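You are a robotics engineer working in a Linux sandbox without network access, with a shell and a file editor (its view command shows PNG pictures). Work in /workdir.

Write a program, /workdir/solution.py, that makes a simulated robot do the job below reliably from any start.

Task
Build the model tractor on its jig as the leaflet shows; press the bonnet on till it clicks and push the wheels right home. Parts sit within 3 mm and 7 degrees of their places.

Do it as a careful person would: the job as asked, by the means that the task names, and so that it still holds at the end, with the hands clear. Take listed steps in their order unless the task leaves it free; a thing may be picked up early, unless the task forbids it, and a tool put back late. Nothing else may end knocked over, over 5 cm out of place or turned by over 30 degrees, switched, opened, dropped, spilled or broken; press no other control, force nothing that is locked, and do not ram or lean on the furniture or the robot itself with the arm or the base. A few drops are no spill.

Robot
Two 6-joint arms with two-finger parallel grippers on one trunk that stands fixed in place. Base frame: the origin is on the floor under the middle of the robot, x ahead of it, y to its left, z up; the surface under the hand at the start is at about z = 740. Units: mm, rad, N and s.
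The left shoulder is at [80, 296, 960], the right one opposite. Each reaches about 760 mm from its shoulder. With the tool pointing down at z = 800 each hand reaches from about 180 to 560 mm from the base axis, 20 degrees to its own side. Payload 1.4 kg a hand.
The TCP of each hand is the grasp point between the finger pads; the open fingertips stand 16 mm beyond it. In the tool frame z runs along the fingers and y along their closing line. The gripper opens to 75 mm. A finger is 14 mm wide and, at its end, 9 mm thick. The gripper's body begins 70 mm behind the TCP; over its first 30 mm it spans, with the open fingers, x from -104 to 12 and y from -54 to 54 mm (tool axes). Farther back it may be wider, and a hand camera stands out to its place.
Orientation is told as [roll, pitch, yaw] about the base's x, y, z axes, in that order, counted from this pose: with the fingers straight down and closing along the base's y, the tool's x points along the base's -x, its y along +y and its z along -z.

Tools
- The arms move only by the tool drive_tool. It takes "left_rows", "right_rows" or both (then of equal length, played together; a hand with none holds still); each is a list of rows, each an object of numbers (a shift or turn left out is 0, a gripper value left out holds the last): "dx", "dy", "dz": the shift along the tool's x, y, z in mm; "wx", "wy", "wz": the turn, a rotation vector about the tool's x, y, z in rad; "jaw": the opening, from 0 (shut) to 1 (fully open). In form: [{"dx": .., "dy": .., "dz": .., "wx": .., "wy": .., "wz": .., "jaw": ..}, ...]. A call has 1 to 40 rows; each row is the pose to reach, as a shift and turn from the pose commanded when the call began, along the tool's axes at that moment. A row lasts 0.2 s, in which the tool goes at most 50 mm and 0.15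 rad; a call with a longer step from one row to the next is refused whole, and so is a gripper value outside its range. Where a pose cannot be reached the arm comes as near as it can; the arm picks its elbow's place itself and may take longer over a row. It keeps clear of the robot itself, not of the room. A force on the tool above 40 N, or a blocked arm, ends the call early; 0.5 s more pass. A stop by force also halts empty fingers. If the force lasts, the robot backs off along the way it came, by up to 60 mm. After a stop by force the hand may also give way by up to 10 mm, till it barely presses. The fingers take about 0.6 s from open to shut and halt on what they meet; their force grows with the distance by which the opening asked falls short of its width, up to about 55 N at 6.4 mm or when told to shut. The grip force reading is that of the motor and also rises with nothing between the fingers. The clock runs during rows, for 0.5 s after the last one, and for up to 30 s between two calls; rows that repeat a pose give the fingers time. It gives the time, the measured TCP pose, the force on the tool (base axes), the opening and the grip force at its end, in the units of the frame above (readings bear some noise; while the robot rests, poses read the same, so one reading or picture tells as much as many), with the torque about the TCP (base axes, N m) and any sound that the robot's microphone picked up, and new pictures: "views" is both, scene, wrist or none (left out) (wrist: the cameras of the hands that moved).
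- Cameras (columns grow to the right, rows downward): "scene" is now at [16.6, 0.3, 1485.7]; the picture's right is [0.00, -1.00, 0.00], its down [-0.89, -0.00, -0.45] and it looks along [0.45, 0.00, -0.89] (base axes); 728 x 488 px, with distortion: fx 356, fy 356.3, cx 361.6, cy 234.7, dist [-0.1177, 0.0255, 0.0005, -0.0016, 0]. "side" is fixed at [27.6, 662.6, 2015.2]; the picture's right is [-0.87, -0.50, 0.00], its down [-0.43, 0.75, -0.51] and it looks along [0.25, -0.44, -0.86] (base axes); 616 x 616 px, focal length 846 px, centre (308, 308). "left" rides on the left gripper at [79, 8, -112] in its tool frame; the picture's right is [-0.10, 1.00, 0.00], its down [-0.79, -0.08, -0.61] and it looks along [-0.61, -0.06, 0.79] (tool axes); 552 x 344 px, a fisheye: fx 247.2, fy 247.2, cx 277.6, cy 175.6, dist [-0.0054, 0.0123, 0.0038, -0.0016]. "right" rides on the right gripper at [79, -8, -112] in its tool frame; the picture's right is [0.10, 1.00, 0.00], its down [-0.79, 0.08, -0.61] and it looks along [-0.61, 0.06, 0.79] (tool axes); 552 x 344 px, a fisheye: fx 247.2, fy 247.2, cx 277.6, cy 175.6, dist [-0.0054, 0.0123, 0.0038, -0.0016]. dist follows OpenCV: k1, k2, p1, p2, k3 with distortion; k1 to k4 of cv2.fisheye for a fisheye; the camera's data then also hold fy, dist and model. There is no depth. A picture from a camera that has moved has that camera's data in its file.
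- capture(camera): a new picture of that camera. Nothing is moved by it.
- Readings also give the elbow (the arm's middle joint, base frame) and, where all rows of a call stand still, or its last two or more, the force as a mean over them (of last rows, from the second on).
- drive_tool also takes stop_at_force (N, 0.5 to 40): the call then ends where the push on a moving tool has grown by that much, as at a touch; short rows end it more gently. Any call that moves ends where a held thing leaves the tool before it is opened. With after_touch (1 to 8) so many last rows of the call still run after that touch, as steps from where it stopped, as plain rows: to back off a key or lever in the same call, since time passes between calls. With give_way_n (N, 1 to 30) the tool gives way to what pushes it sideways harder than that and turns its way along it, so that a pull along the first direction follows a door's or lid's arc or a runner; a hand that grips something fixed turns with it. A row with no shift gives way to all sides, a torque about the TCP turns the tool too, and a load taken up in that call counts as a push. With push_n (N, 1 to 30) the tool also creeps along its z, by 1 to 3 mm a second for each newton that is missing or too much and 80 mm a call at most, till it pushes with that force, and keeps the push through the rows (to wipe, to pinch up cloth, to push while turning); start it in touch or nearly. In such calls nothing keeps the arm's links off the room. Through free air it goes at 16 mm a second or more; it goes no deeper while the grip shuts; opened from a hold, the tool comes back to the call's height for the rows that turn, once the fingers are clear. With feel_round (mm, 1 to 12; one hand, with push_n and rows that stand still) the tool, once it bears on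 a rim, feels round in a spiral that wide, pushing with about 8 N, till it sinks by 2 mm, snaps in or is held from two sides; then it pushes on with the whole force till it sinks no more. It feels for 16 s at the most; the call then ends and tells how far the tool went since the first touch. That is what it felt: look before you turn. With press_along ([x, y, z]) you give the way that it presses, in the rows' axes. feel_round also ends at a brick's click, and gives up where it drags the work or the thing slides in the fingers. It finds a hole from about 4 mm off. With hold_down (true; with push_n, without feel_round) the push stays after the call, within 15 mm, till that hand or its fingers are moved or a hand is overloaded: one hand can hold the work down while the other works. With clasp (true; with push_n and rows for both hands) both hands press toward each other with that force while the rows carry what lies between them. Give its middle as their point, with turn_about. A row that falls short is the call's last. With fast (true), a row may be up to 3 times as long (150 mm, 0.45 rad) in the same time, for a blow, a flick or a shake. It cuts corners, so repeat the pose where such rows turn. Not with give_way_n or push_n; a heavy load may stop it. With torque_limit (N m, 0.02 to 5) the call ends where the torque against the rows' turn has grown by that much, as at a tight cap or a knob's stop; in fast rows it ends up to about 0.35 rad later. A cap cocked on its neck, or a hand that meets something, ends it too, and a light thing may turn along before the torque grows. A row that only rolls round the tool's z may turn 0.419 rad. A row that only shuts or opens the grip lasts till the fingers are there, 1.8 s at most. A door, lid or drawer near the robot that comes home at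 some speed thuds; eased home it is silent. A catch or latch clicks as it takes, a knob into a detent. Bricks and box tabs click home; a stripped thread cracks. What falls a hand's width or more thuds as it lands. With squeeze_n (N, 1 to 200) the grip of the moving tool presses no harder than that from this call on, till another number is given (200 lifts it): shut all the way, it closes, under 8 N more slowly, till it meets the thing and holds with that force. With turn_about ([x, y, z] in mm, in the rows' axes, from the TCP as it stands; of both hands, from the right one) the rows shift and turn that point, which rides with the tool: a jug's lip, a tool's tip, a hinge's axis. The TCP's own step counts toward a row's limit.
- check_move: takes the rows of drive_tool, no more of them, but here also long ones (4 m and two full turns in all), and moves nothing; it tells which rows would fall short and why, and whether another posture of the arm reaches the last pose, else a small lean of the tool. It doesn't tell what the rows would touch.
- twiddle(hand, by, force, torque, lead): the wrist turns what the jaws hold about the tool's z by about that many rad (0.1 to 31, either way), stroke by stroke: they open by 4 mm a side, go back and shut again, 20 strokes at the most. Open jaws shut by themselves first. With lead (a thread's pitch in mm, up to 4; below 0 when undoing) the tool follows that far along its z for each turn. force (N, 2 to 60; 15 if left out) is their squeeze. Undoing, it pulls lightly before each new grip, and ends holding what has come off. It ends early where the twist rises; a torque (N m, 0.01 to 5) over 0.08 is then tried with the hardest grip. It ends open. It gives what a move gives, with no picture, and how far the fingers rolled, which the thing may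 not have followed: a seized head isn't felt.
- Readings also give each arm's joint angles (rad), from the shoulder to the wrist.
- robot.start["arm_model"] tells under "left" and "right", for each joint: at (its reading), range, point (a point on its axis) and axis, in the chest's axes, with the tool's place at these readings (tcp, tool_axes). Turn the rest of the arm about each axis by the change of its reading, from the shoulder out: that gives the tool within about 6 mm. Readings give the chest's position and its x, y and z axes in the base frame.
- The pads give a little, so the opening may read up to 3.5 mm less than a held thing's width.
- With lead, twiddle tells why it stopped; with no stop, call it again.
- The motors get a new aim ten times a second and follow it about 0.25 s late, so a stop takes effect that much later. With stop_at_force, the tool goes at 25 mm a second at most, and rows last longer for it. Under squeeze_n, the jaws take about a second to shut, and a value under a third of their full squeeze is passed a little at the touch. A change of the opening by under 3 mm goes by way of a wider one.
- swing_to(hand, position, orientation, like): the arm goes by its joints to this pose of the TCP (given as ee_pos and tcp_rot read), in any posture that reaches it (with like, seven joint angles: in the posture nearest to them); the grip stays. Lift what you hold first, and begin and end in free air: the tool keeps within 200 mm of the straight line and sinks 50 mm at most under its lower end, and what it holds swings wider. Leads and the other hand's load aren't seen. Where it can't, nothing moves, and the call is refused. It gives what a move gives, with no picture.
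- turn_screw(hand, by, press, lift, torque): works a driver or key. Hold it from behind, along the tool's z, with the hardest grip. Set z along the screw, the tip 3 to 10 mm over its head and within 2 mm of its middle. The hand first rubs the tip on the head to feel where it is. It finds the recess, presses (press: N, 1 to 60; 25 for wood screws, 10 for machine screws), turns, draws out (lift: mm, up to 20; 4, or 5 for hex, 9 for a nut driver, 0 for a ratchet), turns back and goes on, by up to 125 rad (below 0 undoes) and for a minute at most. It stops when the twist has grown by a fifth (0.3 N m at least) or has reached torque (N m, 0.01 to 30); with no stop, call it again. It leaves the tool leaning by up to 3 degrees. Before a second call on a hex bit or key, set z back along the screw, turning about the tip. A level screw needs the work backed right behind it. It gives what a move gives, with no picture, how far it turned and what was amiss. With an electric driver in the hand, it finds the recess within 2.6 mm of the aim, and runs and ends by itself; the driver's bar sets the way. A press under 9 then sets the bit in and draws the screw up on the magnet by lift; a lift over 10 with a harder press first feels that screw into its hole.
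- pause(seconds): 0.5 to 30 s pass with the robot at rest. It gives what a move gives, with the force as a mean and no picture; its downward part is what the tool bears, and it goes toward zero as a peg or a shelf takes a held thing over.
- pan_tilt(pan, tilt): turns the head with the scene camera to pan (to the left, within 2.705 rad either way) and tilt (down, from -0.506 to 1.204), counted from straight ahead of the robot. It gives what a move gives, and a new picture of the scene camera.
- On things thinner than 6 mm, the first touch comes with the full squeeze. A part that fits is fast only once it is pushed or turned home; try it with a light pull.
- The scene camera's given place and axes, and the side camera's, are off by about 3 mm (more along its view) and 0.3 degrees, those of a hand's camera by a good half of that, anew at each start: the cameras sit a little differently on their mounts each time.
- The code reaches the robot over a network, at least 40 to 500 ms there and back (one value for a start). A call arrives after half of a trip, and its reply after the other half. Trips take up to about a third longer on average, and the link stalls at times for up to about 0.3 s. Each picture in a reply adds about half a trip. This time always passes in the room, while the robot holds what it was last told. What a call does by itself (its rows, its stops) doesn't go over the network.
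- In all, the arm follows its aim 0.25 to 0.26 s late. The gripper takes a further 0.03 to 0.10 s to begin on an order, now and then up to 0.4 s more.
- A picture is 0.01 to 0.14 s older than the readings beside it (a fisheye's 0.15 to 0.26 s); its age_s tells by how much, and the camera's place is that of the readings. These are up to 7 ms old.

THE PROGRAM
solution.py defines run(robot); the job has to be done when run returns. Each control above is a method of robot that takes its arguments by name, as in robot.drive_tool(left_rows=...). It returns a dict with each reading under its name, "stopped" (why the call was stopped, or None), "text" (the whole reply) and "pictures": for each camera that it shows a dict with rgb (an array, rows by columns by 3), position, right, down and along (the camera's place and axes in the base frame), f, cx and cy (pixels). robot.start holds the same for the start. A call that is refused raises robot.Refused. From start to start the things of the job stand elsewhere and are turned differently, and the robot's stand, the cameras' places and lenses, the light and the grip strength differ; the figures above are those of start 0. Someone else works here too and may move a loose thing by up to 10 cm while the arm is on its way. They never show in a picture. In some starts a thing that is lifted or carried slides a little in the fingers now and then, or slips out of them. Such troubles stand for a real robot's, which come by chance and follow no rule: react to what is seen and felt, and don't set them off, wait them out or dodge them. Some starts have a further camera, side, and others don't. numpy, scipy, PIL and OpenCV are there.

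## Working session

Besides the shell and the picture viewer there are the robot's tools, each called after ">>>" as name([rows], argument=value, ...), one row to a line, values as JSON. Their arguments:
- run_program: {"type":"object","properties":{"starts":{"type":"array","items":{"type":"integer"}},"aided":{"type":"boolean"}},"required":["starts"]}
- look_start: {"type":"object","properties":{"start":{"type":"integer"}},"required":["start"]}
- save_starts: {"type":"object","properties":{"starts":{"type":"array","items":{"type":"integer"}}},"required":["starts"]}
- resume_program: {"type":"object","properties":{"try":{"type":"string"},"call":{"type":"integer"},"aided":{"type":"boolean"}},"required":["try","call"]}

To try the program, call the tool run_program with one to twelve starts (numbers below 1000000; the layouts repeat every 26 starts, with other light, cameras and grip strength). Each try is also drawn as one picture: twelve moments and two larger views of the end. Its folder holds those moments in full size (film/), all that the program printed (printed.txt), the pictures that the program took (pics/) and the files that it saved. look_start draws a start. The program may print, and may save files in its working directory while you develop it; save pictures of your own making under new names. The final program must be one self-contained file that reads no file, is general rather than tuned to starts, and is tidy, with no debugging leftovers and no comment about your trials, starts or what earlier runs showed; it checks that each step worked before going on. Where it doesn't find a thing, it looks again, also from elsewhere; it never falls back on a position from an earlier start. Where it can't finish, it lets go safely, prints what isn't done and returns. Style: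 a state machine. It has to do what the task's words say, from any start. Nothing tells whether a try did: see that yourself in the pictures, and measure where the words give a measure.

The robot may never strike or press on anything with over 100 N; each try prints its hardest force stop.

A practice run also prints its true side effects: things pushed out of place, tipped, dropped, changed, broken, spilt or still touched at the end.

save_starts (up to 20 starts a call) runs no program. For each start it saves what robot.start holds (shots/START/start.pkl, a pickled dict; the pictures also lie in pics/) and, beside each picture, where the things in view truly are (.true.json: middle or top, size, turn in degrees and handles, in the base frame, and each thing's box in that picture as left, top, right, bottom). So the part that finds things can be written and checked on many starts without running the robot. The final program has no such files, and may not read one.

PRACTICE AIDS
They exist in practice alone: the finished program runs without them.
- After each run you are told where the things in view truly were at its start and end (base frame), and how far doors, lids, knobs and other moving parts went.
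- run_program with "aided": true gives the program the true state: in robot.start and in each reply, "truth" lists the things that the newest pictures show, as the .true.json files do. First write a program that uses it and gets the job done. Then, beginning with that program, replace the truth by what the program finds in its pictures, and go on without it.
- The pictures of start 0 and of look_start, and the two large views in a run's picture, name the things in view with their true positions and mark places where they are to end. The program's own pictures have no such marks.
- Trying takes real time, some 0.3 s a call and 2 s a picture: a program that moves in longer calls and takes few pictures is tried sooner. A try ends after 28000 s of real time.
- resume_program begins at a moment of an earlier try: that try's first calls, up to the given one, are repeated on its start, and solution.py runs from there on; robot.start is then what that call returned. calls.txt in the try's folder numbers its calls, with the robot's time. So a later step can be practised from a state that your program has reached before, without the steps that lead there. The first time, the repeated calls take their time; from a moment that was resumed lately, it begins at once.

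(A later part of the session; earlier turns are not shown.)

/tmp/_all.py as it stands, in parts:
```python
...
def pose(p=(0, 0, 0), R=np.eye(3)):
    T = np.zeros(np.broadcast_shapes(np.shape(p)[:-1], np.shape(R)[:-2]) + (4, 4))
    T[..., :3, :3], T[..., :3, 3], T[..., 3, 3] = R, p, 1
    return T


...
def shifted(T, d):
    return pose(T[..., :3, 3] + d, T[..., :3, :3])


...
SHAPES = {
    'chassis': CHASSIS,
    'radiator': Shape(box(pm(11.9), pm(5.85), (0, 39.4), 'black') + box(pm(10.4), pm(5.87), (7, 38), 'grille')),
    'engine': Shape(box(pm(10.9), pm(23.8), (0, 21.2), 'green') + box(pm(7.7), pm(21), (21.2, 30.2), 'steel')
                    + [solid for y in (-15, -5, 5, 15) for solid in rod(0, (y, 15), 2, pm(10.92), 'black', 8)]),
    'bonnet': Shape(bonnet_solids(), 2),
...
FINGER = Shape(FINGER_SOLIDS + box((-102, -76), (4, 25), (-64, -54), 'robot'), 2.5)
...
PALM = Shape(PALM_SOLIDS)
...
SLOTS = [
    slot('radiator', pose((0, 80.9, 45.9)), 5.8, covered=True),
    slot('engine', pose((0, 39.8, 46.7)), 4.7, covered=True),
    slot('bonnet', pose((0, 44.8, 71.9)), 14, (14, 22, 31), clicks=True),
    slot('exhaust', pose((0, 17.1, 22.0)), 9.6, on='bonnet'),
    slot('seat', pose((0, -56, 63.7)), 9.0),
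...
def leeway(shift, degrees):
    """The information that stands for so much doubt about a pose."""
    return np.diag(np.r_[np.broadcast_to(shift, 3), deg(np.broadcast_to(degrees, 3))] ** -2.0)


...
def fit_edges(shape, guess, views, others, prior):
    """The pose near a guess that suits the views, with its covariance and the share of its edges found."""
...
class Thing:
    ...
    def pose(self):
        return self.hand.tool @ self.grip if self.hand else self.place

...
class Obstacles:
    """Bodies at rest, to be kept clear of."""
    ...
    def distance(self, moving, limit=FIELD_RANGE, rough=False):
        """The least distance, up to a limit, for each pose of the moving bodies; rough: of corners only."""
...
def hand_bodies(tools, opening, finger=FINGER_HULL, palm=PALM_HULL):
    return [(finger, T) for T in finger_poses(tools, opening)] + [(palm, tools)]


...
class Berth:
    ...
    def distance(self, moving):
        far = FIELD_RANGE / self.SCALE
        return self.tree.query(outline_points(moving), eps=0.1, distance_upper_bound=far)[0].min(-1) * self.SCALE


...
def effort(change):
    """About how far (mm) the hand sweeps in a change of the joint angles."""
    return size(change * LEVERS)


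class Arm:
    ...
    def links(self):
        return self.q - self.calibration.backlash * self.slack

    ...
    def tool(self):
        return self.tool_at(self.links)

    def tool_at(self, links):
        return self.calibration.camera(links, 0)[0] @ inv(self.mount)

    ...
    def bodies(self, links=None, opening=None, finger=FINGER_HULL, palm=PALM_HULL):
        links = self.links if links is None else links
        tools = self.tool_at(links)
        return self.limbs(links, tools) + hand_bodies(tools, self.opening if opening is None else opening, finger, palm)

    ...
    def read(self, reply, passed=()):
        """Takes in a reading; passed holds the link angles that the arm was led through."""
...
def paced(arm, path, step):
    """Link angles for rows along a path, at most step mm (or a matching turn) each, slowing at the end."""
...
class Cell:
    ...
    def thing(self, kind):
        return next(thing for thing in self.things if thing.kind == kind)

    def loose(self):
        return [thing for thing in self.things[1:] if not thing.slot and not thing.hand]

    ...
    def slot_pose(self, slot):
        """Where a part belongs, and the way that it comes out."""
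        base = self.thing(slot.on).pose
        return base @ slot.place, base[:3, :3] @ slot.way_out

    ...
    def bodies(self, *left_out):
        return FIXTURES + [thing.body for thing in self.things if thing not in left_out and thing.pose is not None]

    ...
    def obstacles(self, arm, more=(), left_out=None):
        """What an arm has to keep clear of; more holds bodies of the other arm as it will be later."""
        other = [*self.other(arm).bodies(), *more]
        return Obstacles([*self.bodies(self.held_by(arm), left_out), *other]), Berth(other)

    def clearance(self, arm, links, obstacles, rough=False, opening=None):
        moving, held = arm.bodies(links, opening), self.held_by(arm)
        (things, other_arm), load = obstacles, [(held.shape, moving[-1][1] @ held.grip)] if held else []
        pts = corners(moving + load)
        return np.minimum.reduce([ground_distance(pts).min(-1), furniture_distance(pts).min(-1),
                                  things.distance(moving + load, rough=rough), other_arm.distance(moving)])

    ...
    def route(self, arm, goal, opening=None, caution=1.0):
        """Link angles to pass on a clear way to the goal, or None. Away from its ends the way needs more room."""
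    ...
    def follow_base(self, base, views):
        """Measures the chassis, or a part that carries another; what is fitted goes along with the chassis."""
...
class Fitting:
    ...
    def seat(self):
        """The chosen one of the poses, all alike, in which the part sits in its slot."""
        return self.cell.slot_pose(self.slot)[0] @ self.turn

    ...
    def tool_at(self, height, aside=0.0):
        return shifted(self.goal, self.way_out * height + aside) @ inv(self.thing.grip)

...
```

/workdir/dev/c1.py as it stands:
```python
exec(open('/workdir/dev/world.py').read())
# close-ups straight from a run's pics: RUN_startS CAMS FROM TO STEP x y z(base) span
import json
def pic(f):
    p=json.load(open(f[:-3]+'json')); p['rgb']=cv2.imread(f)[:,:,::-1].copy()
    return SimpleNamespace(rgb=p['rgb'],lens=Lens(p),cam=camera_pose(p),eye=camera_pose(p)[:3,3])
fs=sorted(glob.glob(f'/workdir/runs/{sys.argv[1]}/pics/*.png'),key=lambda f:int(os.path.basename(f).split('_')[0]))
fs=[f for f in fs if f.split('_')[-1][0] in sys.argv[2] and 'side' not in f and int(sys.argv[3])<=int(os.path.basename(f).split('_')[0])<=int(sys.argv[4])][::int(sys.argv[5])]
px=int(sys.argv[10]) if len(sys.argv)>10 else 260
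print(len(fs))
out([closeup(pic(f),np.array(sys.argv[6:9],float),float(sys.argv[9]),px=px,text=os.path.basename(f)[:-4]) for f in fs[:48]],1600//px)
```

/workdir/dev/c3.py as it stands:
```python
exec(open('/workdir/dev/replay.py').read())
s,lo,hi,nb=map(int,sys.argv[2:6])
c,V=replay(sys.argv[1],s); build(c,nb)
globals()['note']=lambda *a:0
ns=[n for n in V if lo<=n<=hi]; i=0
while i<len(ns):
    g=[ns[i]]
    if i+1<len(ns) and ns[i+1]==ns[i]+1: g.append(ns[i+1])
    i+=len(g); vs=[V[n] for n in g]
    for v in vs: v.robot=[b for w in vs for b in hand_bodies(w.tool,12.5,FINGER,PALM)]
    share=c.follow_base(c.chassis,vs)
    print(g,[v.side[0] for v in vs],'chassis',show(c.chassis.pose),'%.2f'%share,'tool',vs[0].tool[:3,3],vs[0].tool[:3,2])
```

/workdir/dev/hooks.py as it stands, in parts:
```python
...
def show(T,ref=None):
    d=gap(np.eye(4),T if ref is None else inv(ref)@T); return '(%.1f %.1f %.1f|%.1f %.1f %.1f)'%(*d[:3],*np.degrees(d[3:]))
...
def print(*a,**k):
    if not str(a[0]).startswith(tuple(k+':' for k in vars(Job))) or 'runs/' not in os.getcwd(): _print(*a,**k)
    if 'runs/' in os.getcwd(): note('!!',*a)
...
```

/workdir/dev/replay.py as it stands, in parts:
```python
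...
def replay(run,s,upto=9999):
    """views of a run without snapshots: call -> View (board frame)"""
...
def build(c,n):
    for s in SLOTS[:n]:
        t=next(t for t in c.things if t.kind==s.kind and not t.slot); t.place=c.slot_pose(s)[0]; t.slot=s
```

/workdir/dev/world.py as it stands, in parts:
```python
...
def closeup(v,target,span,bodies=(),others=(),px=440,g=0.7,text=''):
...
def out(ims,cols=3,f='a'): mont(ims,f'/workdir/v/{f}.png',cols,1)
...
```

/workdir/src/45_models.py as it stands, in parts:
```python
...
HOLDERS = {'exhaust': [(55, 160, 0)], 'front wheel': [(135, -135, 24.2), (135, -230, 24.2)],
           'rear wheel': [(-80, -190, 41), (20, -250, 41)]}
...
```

```bash
cd /workdir && time OMP_NUM_THREADS=1 timeout 550 python3 -u dev/c3.py 041 242 170 300 2 | cut -c1-130; OMP_NUM_THREADS=1 timeout 550 python3 -u dev/c3.py 041 242 300 425 3 | cut -c1-130
```

```text
[171] ['l'] chassis (0.1 0.3 0.0|0.0 -0.0 -0.3) 0.65 tool [ -1.3 146.7  83.2] [ 0.3 -0.4 -0.9]
[174] ['l'] chassis (-0.1 0.1 -0.0|-0.0 -0.0 0.0) 0.02 tool [ 40.7 182.6  74.6] [ 0.3 -0.2 -0.9]
[178] ['l'] chassis (0.2 0.0 -0.0|-0.0 -0.0 -0.1) 0.70 tool [-21.4 211.6  59.9] [ 0.  -0.2 -1. ]
[184] ['l'] chassis (0.2 0.2 -0.0|-0.0 0.0 -0.1) 0.44 tool [-20.  206.1  44.4] [ 0.  -0.2 -1. ]
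[190, 191] ['l', 'r'] chassis (0.5 0.4 0.1|0.0 0.1 -0.3) 0.45 tool [ -4.1  47.4 126.3] [-0.  -0.2 -1. ]
[195, 196] ['l', 'r'] chassis (0.5 0.4 0.1|0.0 0.0 -0.2) 0.48 tool [ -2.1  45.4 109.3] [ 0.  -0.2 -1. ]
[199, 200] ['l', 'r'] chassis (1.2 0.4 0.5|0.1 0.3 0.3) 0.42 tool [  0.5  44.9 104. ] [ 0.  -0.2 -1. ]
[203, 204] ['l', 'r'] chassis (1.2 0.3 0.4|0.1 0.3 0.4) 0.46 tool [ -1.4  45.2 104.4] [ 0.  -0.2 -1. ]
[207, 208] ['l', 'r'] chassis (-9.9 -0.3 5.3|0.1 14.8 0.7) 0.53 tool [  8.   42.7 101.1] [ 0.  -0.2 -1. ]
[212, 213] ['l', 'r'] chassis (-5.1 -0.3 5.0|-0.1 5.9 0.0) 0.49 tool [ 0.8 44.2 95.4] [ 0.  -0.2 -1. ]
[216, 217] ['l', 'r'] chassis (-8.4 -0.1 4.1|0.2 9.0 -0.4) 0.40 tool [-2.2 44.2 96. ] [-0.  -0.1 -1. ]
[221, 222] ['l', 'r'] chassis (-5.7 0.0 3.7|0.1 6.8 0.2) 0.39 tool [-3.6 44.5 96.4] [ 0.  -0.1 -1. ]
[227, 228] ['l', 'r'] chassis (-9.6 0.1 4.3|-0.0 12.3 0.8) 0.52 tool [ -7.1  51.8 136.9] [ 0.  -0.1 -1. ]
[234] ['l'] chassis (-10.0 -0.1 4.0|-0.1 12.7 0.8) 0.41 tool [ 11.5  68.1 125.9] [-0.2 -0.5 -0.8]
[242] ['l'] chassis (-11.1 -0.1 4.3|0.0 12.3 1.1) 0.39 tool [ 5.4 47.7 92.9] [-0.2 -0.5 -0.8]
[246] ['l'] chassis (-10.5 -0.1 4.4|-0.0 11.2 1.2) 0.38 tool [ 4.2 47.8 93.3] [-0.2 -0.5 -0.9]
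[249] ['l'] chassis (-11.2 -0.1 4.4|-0.0 11.9 1.4) 0.37 tool [ 4.2 47.5 92.8] [-0.2 -0.5 -0.9]
[254] ['l'] chassis (-11.8 -0.3 4.3|-0.1 13.6 1.3) 0.41 tool [  8.7  69.3 128.7] [-0.2 -0.5 -0.9]
[257] ['l'] chassis (-11.6 -0.3 4.3|-0.1 13.5 1.3) 0.41 tool [ 10.4  69.  130.7] [-0.2 -0.5 -0.8]
[264] ['l'] chassis (-14.2 0.3 5.5|-0.2 14.9 1.1) 0.38 tool [ 6.4 48.1 94.5] [-0.2 -0.5 -0.8]
[267] ['l'] chassis (-0.1 0.6 -0.0|-0.0 0.0 0.1) 0.11 tool [ 5.2 47.9 94.8] [-0.2 -0.5 -0.8]
[270] ['l'] chassis (-0.1 0.5 -0.0|-0.0 0.0 0.1) 0.09 tool [ 5.4 47.9 94.6] [-0.2 -0.5 -0.9]
[276] ['l'] chassis (-13.2 0.1 5.3|-0.1 14.5 1.4) 0.40 tool [ 11.1  69.5 129.1] [-0.2 -0.5 -0.9]
[282] ['l'] chassis (0.0 0.0 0.0|0.0 0.0 0.0) 0.35 tool [ 57.  249.1  71.8] [ 0.2  0.4 -0.9]
[285] ['l'] chassis (-0.5 0.4 -0.0|-0.0 -0.0 0.2) 0.19 tool [128.  125.3  90.1] [ 0.3 -0.3 -0.9]
[288] ['l'] chassis (-14.8 0.1 5.4|-0.1 14.5 0.5) 0.40 tool [ 46.9 166.   74. ] [ 0.  -0.2 -1. ]
[295] ['l'] chassis (-17.0 0.6 6.3|-0.3 15.7 -0.1) 0.52 tool [ 50.6 159.9  56.9] [ 0.  -0.2 -1. ]
[302, 303] ['l', 'r'] chassis (-12.3 -0.3 4.6|-0.2 13.2 2.0) 0.62 tool [ 20.   61.8 158.4] [-0.1 -0.1 -1. ]
[307, 308] ['l', 'r'] chassis (-12.4 -0.3 4.5|-0.2 13.2 2.0) 0.60 tool [ 16.   59.6 140. ] [-0.1 -0.1 -1. ]
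[311, 312] ['l', 'r'] chassis (-12.4 -0.2 4.4|-0.2 13.3 1.9) 0.61 tool [ 15.7  61.8 137.7] [-0.1 -0.1 -1. ]
[315, 316] ['l', 'r'] chassis (-11.5 -0.0 4.2|0.0 12.1 1.9) 0.62 tool [ 13.8  60.2 130.4] [-0.1 -0.1 -1. ]
[319, 320] ['l', 'r'] chassis (-12.5 -0.3 4.6|-0.2 13.5 1.9) 0.61 tool [ 14.1  60.8 127.8] [-0.1 -0.1 -1. ]
[325, 326] ['l', 'r'] chassis (-12.5 -0.3 4.7|-0.2 13.4 1.8) 0.61 tool [ 15.1  65.1 168.8] [-0.1 -0.1 -1. ]
[336] ['l'] chassis (-11.8 -0.2 4.3|-0.0 13.2 1.1) 0.51 tool [114.1 254.6  78.3] [ 0.3 -0.2 -0.9]
[344] ['l'] chassis (-12.9 0.0 5.5|-0.3 14.4 1.0) 0.62 tool [128.1 246.5  62.9] [ 0.3 -0.2 -0.9]
[350, 351] ['l', 'r'] chassis (-12.0 -0.1 3.9|-0.2 13.5 1.6) 0.63 tool [ 22.8 -72.6 129.9] [ 0.1 -0.  -1. ]
[354, 355] ['l', 'r'] chassis (-12.2 -0.1 3.9|-0.2 13.6 1.6) 0.57 tool [ 17.  -69.1 114.6] [ 0.1  0.  -1. ]
[358, 359] ['l', 'r'] chassis (-11.8 0.0 3.9|-0.2 13.3 1.5) 0.58 tool [ 15.4 -68.4 111.1] [ 0.  0. -1.]
[362, 363] ['l', 'r'] chassis (-11.0 0.1 3.6|0.1 11.8 1.3) 0.57 tool [ 12.7 -68.2 105.3] [ 0. -0. -1.]
[368, 369] ['l', 'r'] chassis (-11.2 -0.1 3.8|-0.1 12.8 1.3) 0.56 tool [  9.9 -66.1 148.1] [ 0.  0. -1.]
[378] ['l'] chassis (-0.0 0.0 -0.0|-0.0 -0.0 0.0) 0.02 tool [ 48.1 323.7  62. ] [ 0.  -0.4 -0.9]
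[381] ['l'] chassis (0.0 0.0 0.0|0.0 0.0 0.0) 0.35 tool [ 97.9 299.8  38.8] [ 0.1 -0.  -1. ]
[384] ['l'] chassis (0.0 0.0 0.0|0.0 0.0 0.0) 0.35 tool [ 59.7 354.9  47.2] [ 0.5  0.2 -0.8]
[392] ['l'] chassis (0.0 0.0 0.0|0.0 0.0 0.0) 0.35 tool [ 86.9 364.5  36.4] [ 0.6  0.2 -0.8]
[400, 401] ['l', 'r'] chassis (-11.8 -0.2 4.5|-0.1 13.3 1.0) 0.59 tool [ 16.8 -14.1 145.4] [-0.2 -0.6 -0.8]
[404, 405] ['l', 'r'] chassis (-12.0 -0.3 4.6|-0.1 13.5 0.8) 0.58 tool [ 17.2 -15.3 130.7] [-0.2 -0.6 -0.8]
[408, 409] ['l', 'r'] chassis (-12.6 -0.4 4.8|-0.1 14.3 0.7) 0.58 tool [ 13.5 -15.  120.4] [-0.2 -0.6 -0.8]
[412, 413] ['l', 'r'] chassis (-11.8 -0.4 4.4|-0.2 13.5 0.5) 0.59 tool [ 12.2 -14.6 114.6] [-0.2 -0.6 -0.8]
[419, 420] ['l', 'r'] chassis (-11.7 -0.4 4.6|-0.1 13.5 0.6) 0.59 tool [ 17.9  11.1 148.3] [-0.2 -0.6 -0.8]
real	0m15.180s
user	0m14.821s
sys	0m0.359s
```

```bash
cd /workdir && cat > dev/c4.py <<'EOF'
exec(open('/workdir/dev/replay.py').read())
c,V=replay('041',242); build(c,2); sl=SLOTS[2]; sh=SHAPES['bonnet']; globals()['note']=lambda *a:0
ims=[]
for g in ([195,196],[199,200],[203,204],[207,208],[212,213],[216,217],[221,222],[227,228],[302,303],[325,326],[350,351],[400,401]):
    vs=[V[n] for n in g]
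    for v in vs: v.robot=[b for w in vs for b in hand_bodies(w.tool,36 if g[0]<225 else 50,FINGER,PALM)]
    b=c.thing('bonnet'); b.slot=None
    if g[0]<225: b.place=None
    share=c.follow_base(c.chassis,vs); seat=c.slot_pose(sl)[0]
    best=max((fit_edges(sh,shifted(T,(0,0,h)),vs,c.bodies(b),leeway(2,4)) for h in (0,4,8,12,17) for T in (seat,sl.place,pose(seat[:3,3]))),key=lambda f:f.share)
    b.place=best.pose; share=c.follow_base(c.chassis,vs); seat=c.slot_pose(sl)[0]
    print(g,'chassis',show(c.chassis.pose),'%.2f'%share,'bonnet',show(best.pose,seat),'%.2f'%best.share)
    if g[0]<230: ims+=[closeup(v,(0,45,80),150,px=320,text=str(n)) for v,n in zip(vs,g)]
out(ims,4)
EOF
OMP_NUM_THREADS=1 timeout 550 python3 -u dev/c4.py | cat
```

```text
[195, 196] chassis (0.3 0.3 0.1|-0.0 0.0 -0.4) 0.67 bonnet (-0.7 0.6 19.2|-0.1 0.1 0.4) 0.70
[199, 200] chassis (0.9 0.4 0.6|0.1 0.3 0.3) 0.57 bonnet (1.6 0.3 13.4|-0.1 -0.5 -0.7) 0.70
[203, 204] chassis (0.7 0.3 0.5|0.1 0.2 0.1) 0.62 bonnet (-0.3 0.6 13.7|0.2 -0.2 0.1) 0.71
[207, 208] chassis (-10.1 -0.3 5.3|0.1 14.9 0.6) 0.68 bonnet (0.6 -1.7 8.4|-0.8 -17.3 -0.2) 0.67
[212, 213] chassis (-5.0 -0.4 5.2|-0.2 5.7 -0.0) 0.60 bonnet (0.8 -0.4 0.8|-1.2 -6.2 0.3) 0.68
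[216, 217] chassis (0.2 0.1 5.3|0.2 -0.5 0.4) 0.57 bonnet (0.4 0.1 0.5|0.0 0.5 -0.2) 0.68
[221, 222] chassis (0.5 0.1 5.6|0.1 -1.3 0.4) 0.57 bonnet (0.3 0.2 0.7|-0.0 -0.1 -0.0) 0.68
[227, 228] chassis (-9.5 0.1 4.2|-0.0 12.3 0.8) 0.65 bonnet (-0.5 -0.0 -0.3|-0.0 0.5 -0.5) 0.72
[302, 303] chassis (-12.7 -0.6 5.0|-0.4 13.6 1.9) 0.64 bonnet (-0.4 -0.0 -0.2|0.1 0.2 0.1) 0.72
[325, 326] chassis (-13.0 -0.7 5.0|-0.3 14.0 1.8) 0.63 bonnet (-0.4 0.0 -0.5|-0.1 -0.1 0.1) 0.63
[350, 351] chassis (-12.1 -0.1 3.9|-0.2 13.5 1.6) 0.63 bonnet (0.1 0.7 -0.6|0.2 -1.8 0.0) 0.64
[400, 401] chassis (-12.3 -0.2 4.8|-0.1 13.7 1.0) 0.59 bonnet (-0.7 0.3 0.0|-0.1 -0.6 0.0) 0.69
```

View /workdir/v/a.png

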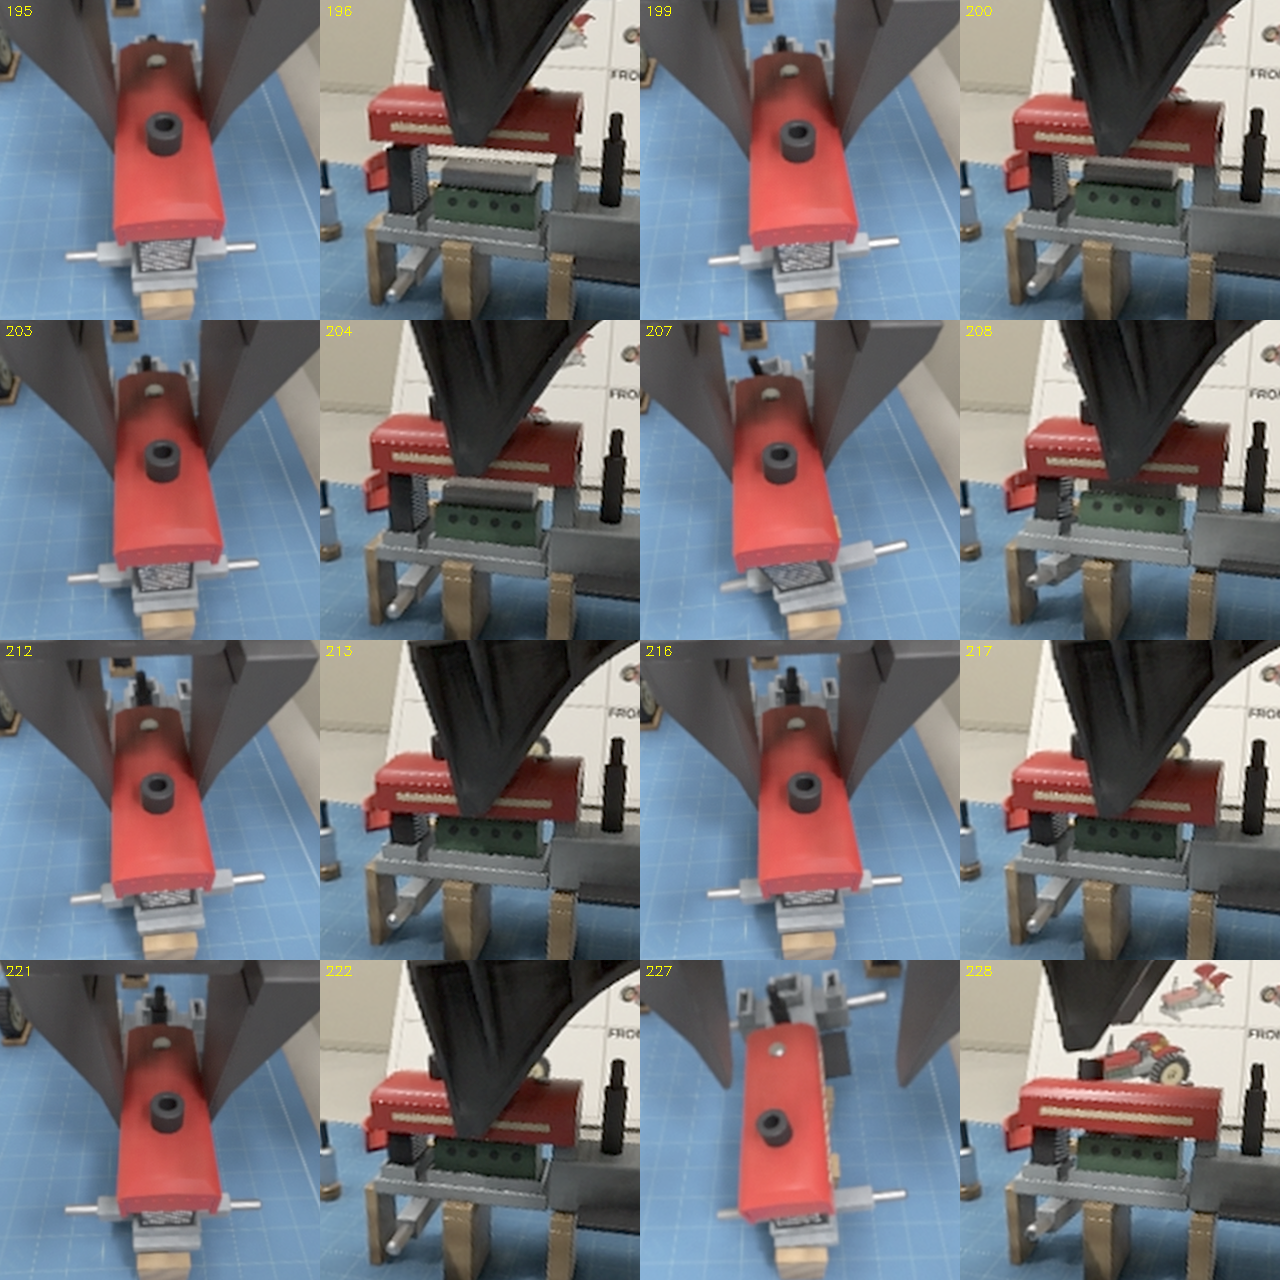

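```bash
cd /workdir && OMP_NUM_THREADS=1 python3 dev/c1.py 041_start246 s 0 1100 1 420 0 820 260 200; awk '{print $1,$2,$4}' runs/041_start246/calls.txt | grep -v "check_move\|capture\|drive_tool"; grep -h -B3 -A6 "heard.*pop" runs/03[3-9]*/log.txt runs/040*/log.txt | cut -c1-170 | head -60
```

```text
27
5 7.6 pan_tilt
516 845.0 swing_to
543 898.0 swing_to
   >> 190 heard: snap
  pressed 14 [-0.1 0.8 -0.5|0.3 0.1 0.5] 0.66 [-2.2, 2.4, 17.5] base (0.3 0.6 0.1|-0.1 0.0 -0.1) pics/223_right.png
[192] release bonnet
   >> 193 heard: pop
  leaves 26.0 0.0 [12.7 12.7 12.7 12.7 13.9 17.2 20.7 22. ]
  seating bonnet [0.2 -0.3 0.7|0.2 0.6 0.3] 0.68 345 pics/229_right.png
[198] tick_off bonnet
   truth chassis [421.0, -100.0, 816.0] -90.0 0
[198] choose exhaust
[198] grip_again bonnet
--
  pressed 3 [-2.4 0.2 -0.1|0.0 0.1 -0.7] 0.48 0.42 [-4.8, -0.5, 2.3] base (0.2 0.4 0.0|-0.0 0.0 -0.3) pics/619_right.png
  leaning 0.42 0.43 (1.3 0.4 0.5|-0.1 -1.3 -0.2)
  pressed 4 [-2.1 0.1 -0.3|-0.1 -0.2 -0.4] 0.48 0.42 [-0.3, 0.2, 4.9] base (0.1 0.4 0.0|-0.0 0.0 -0.3) pics/623_right.png
   >> 575 heard: pop
  leaning 0.40 0.42 (1.4 0.6 0.4|-0.3 -1.6 -0.2)
  pressed 4 [-0.0 0.4 -0.2|0.5 0.7 0.2] 0.50 0.40 [-2.4, -0.7, 0.6] base (0.1 0.6 -0.1|-0.1 -0.1 -0.3) pics/627_right.png
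[577] release front wheel, left
  leaves 3.5 0.35 [-3.1 -1.8 -0.5  3.   8.7 12.4 16.  20.5]
  leaning 0.44 0.45 (1.9 0.6 0.5|0.2 -2.0 -0.2)
  seating front wheel, left [-3.2 -0.3 -0.7|0.1 0.1 0.5] 0.61 177 pics/633_right.png
--
  pressed 31 [1.8 0.6 1.1|0.7 -0.2 -2.4] 0.56 0.61 [4.3, -4.0, 5.6] base (-0.0 -0.2 0.0|-0.0 0.0 0.3) pics/674_left.png
[622] release bonnet
  leaves 26.0 0.0 [ 9.4 12.5 12.5 13.1 16.  19.9 21.1 21. ]
   >> 624 heard: pop
  seating bonnet [1.6 0.4 1.2|0.7 0.7 -2.6] 0.70 168 pics/679_left.png
[627] tick_off bonnet
   truth chassis [371.0, -50.0, 816.0] -89.0 0
[627] choose rear wheel, right
[627] grip_again bonnet
!! the bonnet is not right home
```

View /workdir/v/a.png

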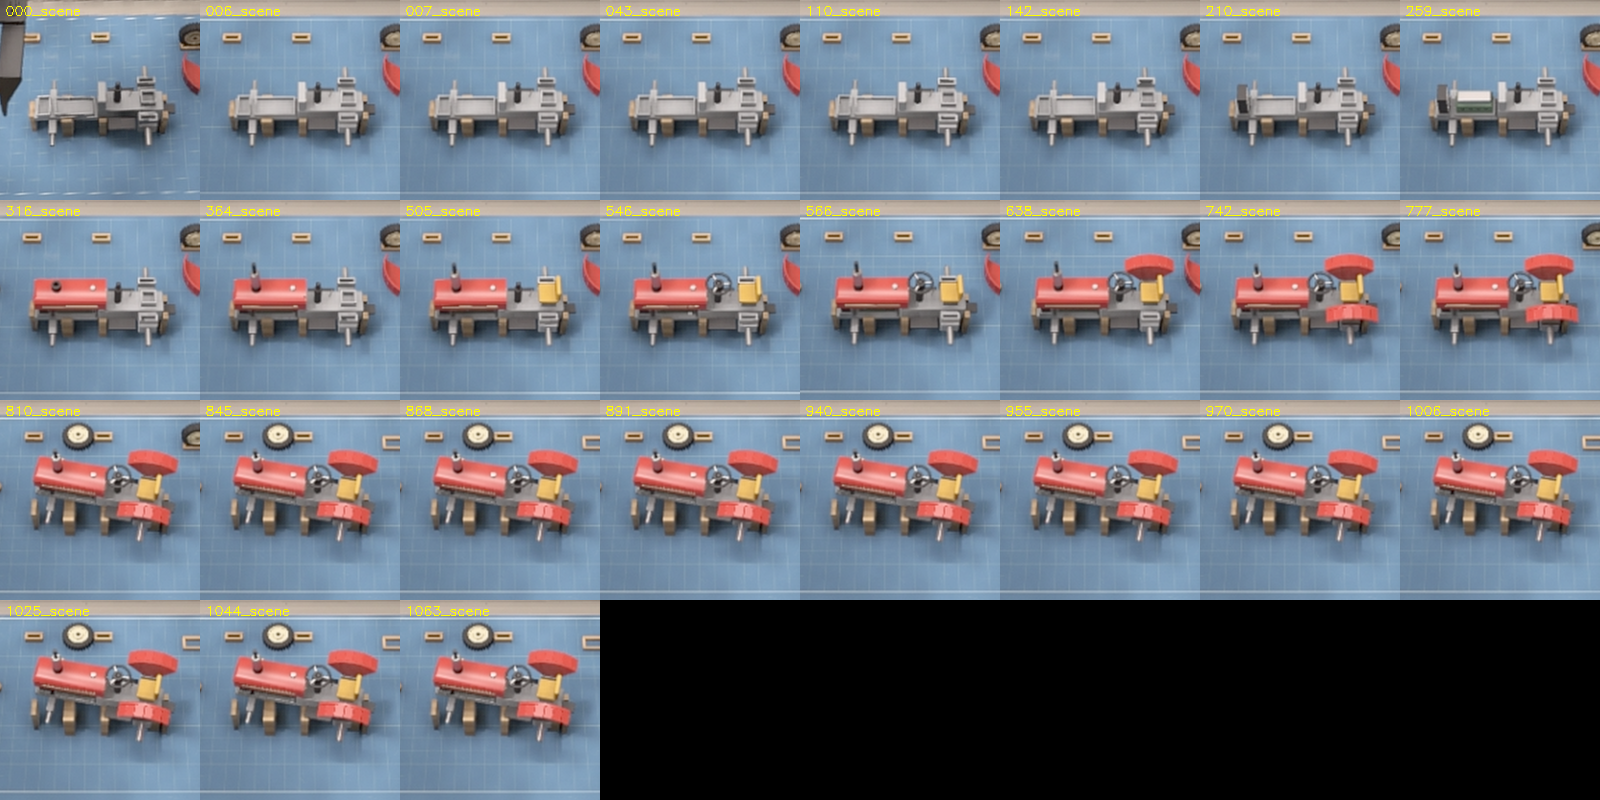

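```bash
cd /workdir && OMP_NUM_THREADS=1 timeout 550 python3 -u dev/c3.py 041 246 742 812 8 | cut -c1-130; OMP_NUM_THREADS=1 python3 dev/c1.py 041_start246 lr 752 810 1 460 70 790 150 266; sed -n 720,785p runs/041_start246/calls.txt | awk '{printf "%s:%s:%s ", $1,$2,substr($4,1,5)}'
```

```text
[745] ['r'] chassis (0.3 0.1 0.0|-0.0 -0.0 -0.0) 0.35 tool [ 148.  -178.9  100.7] [ 0.3  0.6 -0.8]
[748] ['r'] chassis (0.0 0.0 0.0|0.0 -0.0 0.2) 0.59 tool [ 184.  -238.1   85.2] [ 0.4  0.4 -0.8]
[751] ['r'] chassis (0.1 0.0 0.0|-0.0 -0.0 0.0) 0.35 tool [ 126.7 -229.5   74.2] [ 0.2 -0.  -1. ]
[759] ['r'] chassis (0.0 0.0 0.0|0.0 0.0 0.0) 0.35 tool [ 130.5 -230.    44.8] [ 0.1  0.  -1. ]
[764, 765] ['r', 'l'] chassis (0.1 -0.4 0.1|-0.0 0.0 0.2) 0.48 tool [63.6 71.5 34.8] [ 0.2  0.3 -1. ]
[768] ['r'] chassis (0.1 -0.4 0.0|-0.0 0.0 0.3) 0.47 tool [63.5 71.7 34.9] [ 0.2  0.3 -1. ]
[771] ['l'] chassis (0.0 -0.1 0.1|0.1 0.0 0.0) 0.60 tool [ 97.4 193.8  76. ] [ 0.7 -0.3 -0.7]
[782, 783] ['r', 'l'] chassis (0.1 0.0 0.2|0.0 0.0 0.1) 0.55 tool [75.3 70.5 36.5] [ 0.1  0.5 -0.9]
[786, 787] ['r', 'l'] chassis (0.2 -0.7 0.1|-0.1 0.1 0.3) 0.51 tool [57.8 67.7 29.7] [ 0.1  0.5 -0.9]
[790, 791] ['r', 'l'] chassis (0.5 -0.5 0.2|-0.1 0.2 0.5) 0.52 tool [55.4 68.  34.9] [ 0.2  0.5 -0.9]
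[794, 795] ['r', 'l'] chassis (0.2 -0.5 0.2|-0.1 0.2 0.5) 0.53 tool [51.5 68.  35. ] [ 0.2  0.5 -0.9]
[798, 799] ['r', 'l'] chassis (0.1 0.2 0.3|0.1 0.2 0.6) 0.50 tool [39.  68.5 34.9] [ 0.1  0.5 -0.9]
[804, 805] ['r', 'l'] chassis (0.6 -0.7 0.1|-0.0 -0.1 -0.2) 0.52 tool [58.3 51.  63.2] [ 0.1  0.5 -0.9]
17
720:1216.1:check 721:1218.9:drive 722:1219.0:captu 723:1219.2:check 724:1224.0:drive 725:1224.1:check 726:1230.7:drive 727:1230.7:captu 728:1232.3:check 729:1238.9:drive 730:1239.9:check 731:1247.9:drive 732:1248.0:captu 733:1248.1:captu 734:1248.9:check 735:1251.7:drive 736:1251.7:captu 737:1251.9:captu 738:1252.7:check 739:1256.1:drive 740:1256.2:captu 741:1256.3:captu 742:1256.5:check 743:1262.3:drive 744:1262.4:captu 745:1262.5:captu 746:1262.7:check 747:1266.9:drive 748:1267.0:captu 749:1267.1:captu 750:1268.9:drive 751:1270.0:drive 752:1270.1:check 753:1272.8:drive 754:1272.9:captu 755:1273.0:captu 756:1273.3:check 757:1281.4:drive 758:1281.5:check 759:1287.7:drive 760:1287.8:captu 761:1289.9:check 762:1295.0:drive 763:1295.1:captu 764:1295.3:check 765:1299.1:drive 766:1299.1:check 767:1304.3:drive 768:1305.8:drive 769:1305.8:check 770:1308.0:drive 771:1308.1:captu 772:1310.5:check 773:1316.1:drive 774:1317.3:check 775:1322.2:drive 776:1322.3:captu 777:1322.5:captu 778:1323.4:check 779:1328.3:drive 780:1328.9:check 781:1335.3:drive 782:1335.6:check 783:1340.8:drive 784:1340.8:captu 785:1341.2:check 
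```

View /workdir/v/a.png

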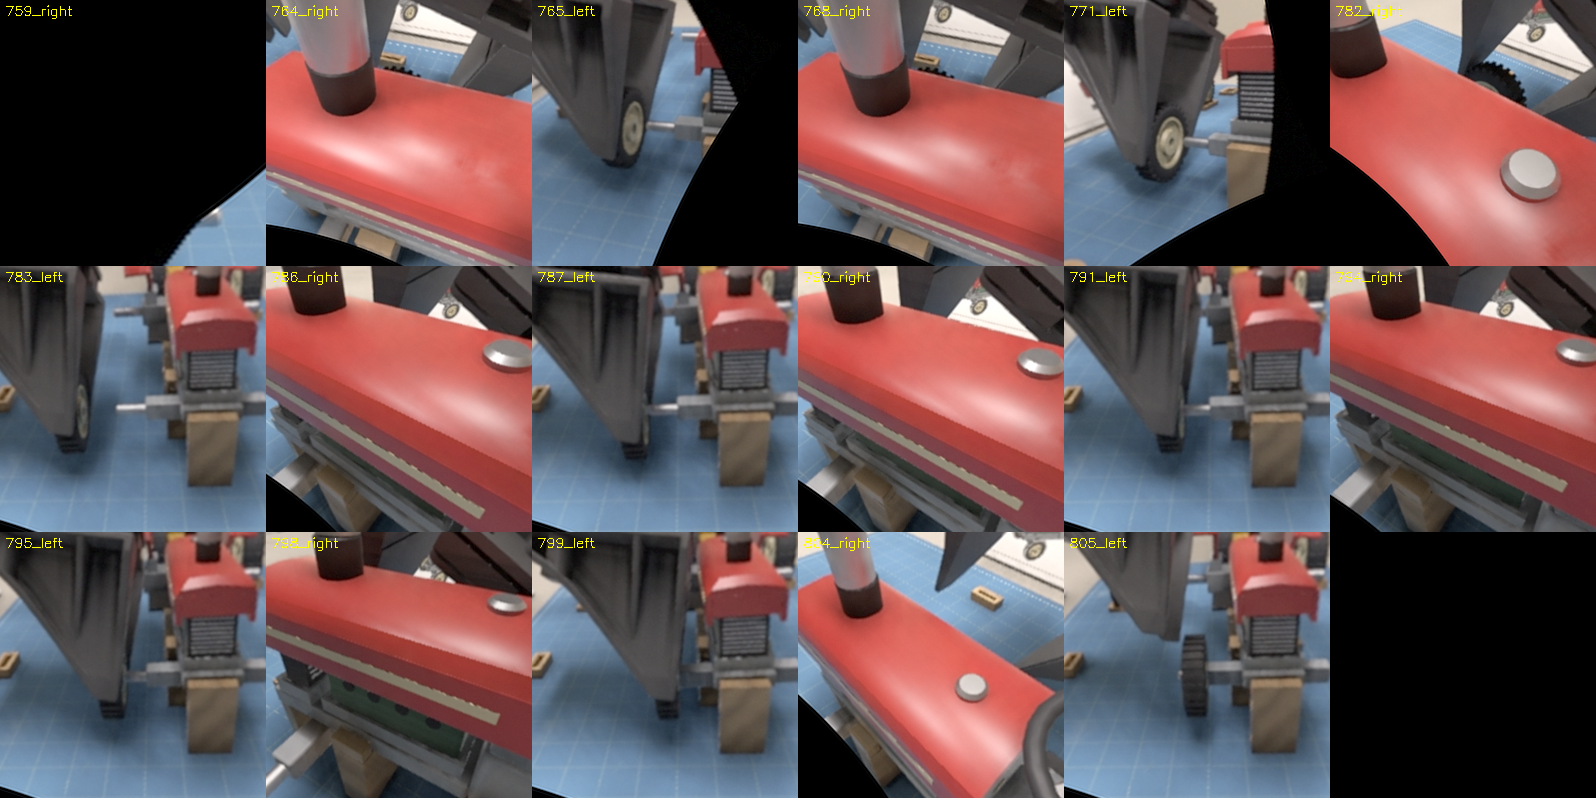

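```bash
cd /workdir && sed -n 1,200p src/45_models.py | grep -n "PALM\|FINGER\|LIMB\|FIELD" ; grep -n "FIELD_RANGE" src/*.py | head -3; cat src/55_world.py | sed -n 1,110p
```

```text
81:FINGER_SOLIDS = loft([[(x, y, z) for x in (back, 5.9) for y in (inner, outer)] for z, back, inner, outer in (
84:PALM_SOLIDS = (box((-104, 8), pm(42), (-100, -63), 'robot') + rod(2, (-44, 0), 30, (-200, -100), 'robot', 8)
86:FINGER = Shape(FINGER_SOLIDS + box((-102, -76), (4, 25), (-64, -54), 'robot'), 2.5)
87:FINGER_BACK = np.linspace([(-5.4, 0, 14.5), (-5.4, 2.4, 14.5)], [(-106, 4, -49), (-106, 25, -49)], 9).reshape(-1, 3)
88:PALM = Shape(PALM_SOLIDS)
89:FINGER_HULL = Shape([(np.vstack([FINGER.corners, box(pm(7), (0, 9), (-20, 16), '')[0][0]]), 'robot')])
90:PALM_HULL = Shape(PALM_SOLIDS + box((-10, 80), pm(13), (-127, -115), 'robot')
92:LIMB = Shape([(46 * unit(box(pm(1), pm(1), pm(1), '')[0][0].tolist() + [*np.eye(3), *-np.eye(3)]), 'robot')])
src/00_head.py:17:FIELD_RANGE = 22.0
src/40_shape.py:150:        origin = self.lo - FIELD_RANGE
src/40_shape.py:151:        count = np.ceil((self.hi - self.lo + 2 * FIELD_RANGE) / step).astype(int) + 1
# ----------------------------------------------------------------------------------------------
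# The things of the job, and the room that they leave to the arms
# ----------------------------------------------------------------------------------------------
class Thing:
    """A part: at a place of its own, or held by a hand (then grip is its pose in the tool's frame)."""

    def __init__(self, kind, place=None):
        self.kind, self.shape, self.place = kind, SHAPES[kind], place
        self.hand = self.grip = self.first_grip = self.width = self.slot = self.overview = None
        self.examined = False

    @property
    def pose(self):
        return self.hand.tool @ self.grip if self.hand else self.place

    @property
    def body(self):
        return self.shape, self.pose

    @property
    def middle(self):
        return apply(self.pose, self.shape.middle)

    def hold(self, hand, grip, width):
        self.hand, self.grip, self.first_grip, self.width, self.overview = hand, grip, grip, width, None

    def drop(self):
        print(f'the {self.kind} has left the {self.hand.side} hand')
        self.place, self.hand, self.examined = self.pose, None, False

    def forget(self):
        self.place = self.hand = self.grip = self.slot = None
        self.examined = False


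def ground_distance(pts):
    return np.minimum(pts[..., 2] - TABLE_Z, np.maximum(beyond_mat(pts) - 2, pts[..., 2]))


def furniture_distance(pts):
    """From the leaflet, which stands behind the board, and from the wall."""
    x, y, z = np.moveaxis(pts, -1, 0)
    return np.minimum(np.maximum(np.maximum(217 + 0.344 * z - 0.94 * x, np.abs(y) - 212), z - 255), y - SIDE_WALL)


def trunk_distance(pts):
    """From the robot's own deck and the stands of its arms, for points in the base frame."""
    beyond = np.abs(pts) - (160, 420, 870)
    deck = size(np.maximum(beyond, 0)) + np.minimum(beyond.max(-1), 0)
    return np.minimum(deck, np.maximum(np.hypot(pts[..., 0] - 60, np.abs(pts[..., 1]) - 300) - 70, pts[..., 2] - 1000))


class Obstacles:
    """Bodies at rest, to be kept clear of."""

    def __init__(self, bodies):
        self.shapes = [shape for shape, _ in bodies]
        self.inverses = inv(np.array([T for _, T in bodies]))
        self.middles = np.array([apply(T, shape.middle) for shape, T in bodies])
        self.lo, self.hi, self.radii = (np.array([getattr(shape, key) for shape in self.shapes])[:, None]
                                        for key in ('lo', 'hi', 'radius'))

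    def distance(self, moving, limit=FIELD_RANGE, rough=False):
        """The least distance, up to a limit, for each pose of the moving bodies; rough: of corners only."""
        least = np.full(len(moving[0][1]), limit)
        for shape, poses in moving:
            middles = apply(self.inverses, apply(poses, shape.middle))
            near = size(np.maximum(np.maximum(self.lo - middles, middles - self.hi), 0)) < shape.radius + limit
            if near.any():
                near &= shape.outside(apply(inv(poses), self.middles)).T < self.radii + limit
            for i in np.nonzero(near.any(1))[0]:
                other, close = self.shapes[i], np.nonzero(near[i] & (least > -2))[0]
                ours, theirs = (shape.corners, other.corners) if rough else (shape.skin, other.skin)
                for first in range(0, len(close), 200):
                    some = close[first:first + 200]
                    there = self.inverses[i] @ poses[some]
                    least[some] = np.minimum.reduce([least[some], other.nearness(there, ours, limit),
                                                     shape.nearness(inv(there), theirs, limit)])
        return least


def hand_bodies(tools, opening, finger=FINGER_HULL, palm=PALM_HULL):
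    return [(finger, T) for T in finger_poses(tools, opening)] + [(palm, tools)]


def corners(bodies):
    return np.concatenate([apply(T, shape.corners) for shape, T in bodies], -2)


def hand_height(tools, opening):
    """How far a hand stays above the ground; the back of a finger may come down on the board's edge."""
    backs = [apply(T, FINGER_BACK) for T in finger_poses(tools, opening)]
    return ground_distance(np.concatenate([corners(hand_bodies(tools, opening, FINGER, PALM)), *backs], -2)).min(-1)


def outline_points(bodies):
    return np.concatenate([apply(T, shape.sparse_skin) for shape, T in bodies], -2)


class Berth:
    """The robot keeps its arms much farther apart than their size asks; so distances from an arm count for less."""

    SCALE = 0.37

    def __init__(self, bodies):
        self.tree = KDTree(np.vstack([apply(T, shape.skin) for shape, T in bodies]))

    def distance(self, moving):
        far = FIELD_RANGE / self.SCALE
        return self.tree.query(outline_points(moving), eps=0.1, distance_upper_bound=far)[0].min(-1) * self.SCALE
```

```bash
cd /workdir && sed -n 78,97p src/45_models.py; cat > dev/c5.py <<'EOF'
exec(open('/workdir/dev/replay.py').read())
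os.remove('/workdir/runs/041_start246/cams.pkl')
c,V=replay('041',246,805); build(c,9)
for s,w in zip((1,2,3),c.loose()): pass
for t,p in zip([t for t in c.loose() if t.kind=='rear wheel'],HOLDERS['rear wheel']): t.place=pose(p)
[t for t in c.loose() if t.kind=='front wheel'][0].place=pose(HOLDERS['front wheel'][0])
L,R=c.arms; R.opening=60
print('right tool',R.tool[:3].round(2),'cam',V[804].eye,'left cam',V[805].eye, L.tool[:3,3])
print('room',[c.clearance(a,a.links[None],c.obstacles(a)) for a in c.arms])
tractor=Obstacles([t.body for t in c.things if t.slot or t is c.chassis])
def lagged(path,start):
    full=np.vstack([[start]*3,path,[path[-1]]*3]); t=np.arange(len(full))*0.2; tt=np.arange(0,t[-1],0.05)
    return np.stack([np.interp(tt-d,t,col) for d,col in zip((0,0,0,.15,.15,.15),full.T)],1)
q0=[a.q.copy() for a in c.arms]
for seed in range(8):
    c.random=np.random.default_rng(seed)
    for a,q in zip(c.arms,q0): a.q=q.copy()
    for k in range(2):
        arm,way=next(((a,w) for a in c.arms if effort(a.links-a.home)>30 for w in [c.route(a,a.home)] if w),(None,None))
        if arm is None: print(seed,'none'); break
        p=paced(arm,way,32); d=tractor.distance(arm.bodies(p)); lp=lagged(p,arm.links); dl=tractor.distance(arm.bodies(lp))
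        print(seed,arm.side,len(way),len(p),'%.1f s'%(len(p)*.2+.9),'planned',d[:14],'lagged min %.1f at %.1f'%(dl.min(),dl.argmin()/4-2), arm.tool_at(np.array(way))[:,:3,3].round(0).tolist())
        arm.q=arm.home.copy()
EOF
OMP_NUM_THREADS=1 timeout 550 python3 -u dev/c5.py | cut -c1-330
```

```text
    'rear wheel': Shape(wheel_solids(41.35, 10.05, 26.7, 7.5, 10.9, 4.1), 2.5),
}

FINGER_SOLIDS = loft([[(x, y, z) for x in (back, 5.9) for y in (inner, outer)] for z, back, inner, outer in (
    (14.5, -5.4, -0.1, 2.4), (2.4, -17, 0, 4.25), (-17.6, -34.2, 1.1, 8.9), (-34.6, -50, 2.2, 16.7),
    (-55.6, -76, 4.1, 24.5), (-64, -76, 4.1, 24.5))], 'robot')
PALM_SOLIDS = (box((-104, 8), pm(42), (-100, -63), 'robot') + rod(2, (-44, 0), 30, (-200, -100), 'robot', 8)
               + box((-102, -70), pm(30), (-114, -100), 'robot'))
FINGER = Shape(FINGER_SOLIDS + box((-102, -76), (4, 25), (-64, -54), 'robot'), 2.5)
FINGER_BACK = np.linspace([(-5.4, 0, 14.5), (-5.4, 2.4, 14.5)], [(-106, 4, -49), (-106, 25, -49)], 9).reshape(-1, 3)
PALM = Shape(PALM_SOLIDS)
FINGER_HULL = Shape([(np.vstack([FINGER.corners, box(pm(7), (0, 9), (-20, 16), '')[0][0]]), 'robot')])
PALM_HULL = Shape(PALM_SOLIDS + box((-10, 80), pm(13), (-127, -115), 'robot')
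                  + moved(box(pm(12), pm(21), (-23, 1), 'robot'), spin(EY, -37.7, (79, 0, -112))))
LIMB = Shape([(46 * unit(box(pm(1), pm(1), pm(1), '')[0][0].tolist() + [*np.eye(3), *-np.eye(3)]), 'robot')])


def finger_poses(tool, opening):
    finger = pose(np.multiply.outer(opening, EY / 2))
    return [tool @ finger, tool @ MIRROR_Y @ finger]
right tool [[-1.   0.   0.1 58.3]
 [ 0.1  0.9  0.5 51. ]
 [-0.1  0.5 -0.9 63.1]] cam [-33.4  -6.5 146.4] left cam [ 26.1 247.  142.6] [-41.7 140.9  85.8]
room [array([8.]), array([-0.3])]
0 left 1 35 7.9 s planned [13.9 20.9 22.  22.  22.  22.  22.  22.  22.  22.  22.  22.  22.  22. ] lagged min 8.0 at -2.0 [[-126.0, 374.0, 364.0]]
0 right 1 26 6.1 s planned [ 2.7  7.2 12.9 19.7 22.  22.  22.  22.  22.  22.  22.  22.  22.  22. ] lagged min -0.3 at -2.0 [[-122.0, -368.0, 357.0]]
1 left 1 35 7.9 s planned [13.9 20.9 22.  22.  22.  22.  22.  22.  22.  22.  22.  22.  22.  22. ] lagged min 8.0 at -2.0 [[-126.0, 374.0, 364.0]]
1 right 1 26 6.1 s planned [ 2.7  7.2 12.9 19.7 22.  22.  22.  22.  22.  22.  22.  22.  22.  22. ] lagged min -0.3 at -2.0 [[-122.0, -368.0, 357.0]]
2 left 1 35 7.9 s planned [13.9 20.9 22.  22.  22.  22.  22.  22.  22.  22.  22.  22.  22.  22. ] lagged min 8.0 at -2.0 [[-126.0, 374.0, 364.0]]
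2 right 1 26 6.1 s planned [ 2.7  7.2 12.9 19.7 22.  22.  22.  22.  22.  22.  22.  22.  22.  22. ] lagged min -0.3 at -2.0 [[-122.0, -368.0, 357.0]]
3 left 1 35 7.9 s planned [13.9 20.9 22.  22.  22.  22.  22.  22.  22.  22.  22.  22.  22.  22. ] lagged min 8.0 at -2.0 [[-126.0, 374.0, 364.0]]
3 right 1 26 6.1 s planned [ 2.7  7.2 12.9 19.7 22.  22.  22.  22.  22.  22.  22.  22.  22.  22. ] lagged min -0.3 at -2.0 [[-122.0, -368.0, 357.0]]
4 left 1 35 7.9 s planned [13.9 20.9 22.  22.  22.  22.  22.  22.  22.  22.  22.  22.  22.  22. ] lagged min 8.0 at -2.0 [[-126.0, 374.0, 364.0]]
4 right 1 26 6.1 s planned [ 2.7  7.2 12.9 19.7 22.  22.  22.  22.  22.  22.  22.  22.  22.  22. ] lagged min -0.3 at -2.0 [[-122.0, -368.0, 357.0]]
5 left 1 35 7.9 s planned [13.9 20.9 22.  22.  22.  22.  22.  22.  22.  22.  22.  22.  22.  22. ] lagged min 8.0 at -2.0 [[-126.0, 374.0, 364.0]]
5 right 1 26 6.1 s planned [ 2.7  7.2 12.9 19.7 22.  22.  22.  22.  22.  22.  22.  22.  22.  22. ] lagged min -0.3 at -2.0 [[-122.0, -368.0, 357.0]]
6 left 1 35 7.9 s planned [13.9 20.9 22.  22.  22.  22.  22.  22.  22.  22.  22.  22.  22.  22. ] lagged min 8.0 at -2.0 [[-126.0, 374.0, 364.0]]
6 right 1 26 6.1 s planned [ 2.7  7.2 12.9 19.7 22.  22.  22.  22.  22.  22.  22.  22.  22.  22. ] lagged min -0.3 at -2.0 [[-122.0, -368.0, 357.0]]
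7 left 1 35 7.9 s planned [13.9 20.9 22.  22.  22.  22.  22.  22.  22.  22.  22.  22.  22.  22. ] lagged min 8.0 at -2.0 [[-126.0, 374.0, 364.0]]
7 right 1 26 6.1 s planned [ 2.7  7.2 12.9 19.7 22.  22.  22.  22.  22.  22.  22.  22.  22.  22. ] lagged min -0.3 at -2.0 [[-122.0, -368.0, 357.0]]
```

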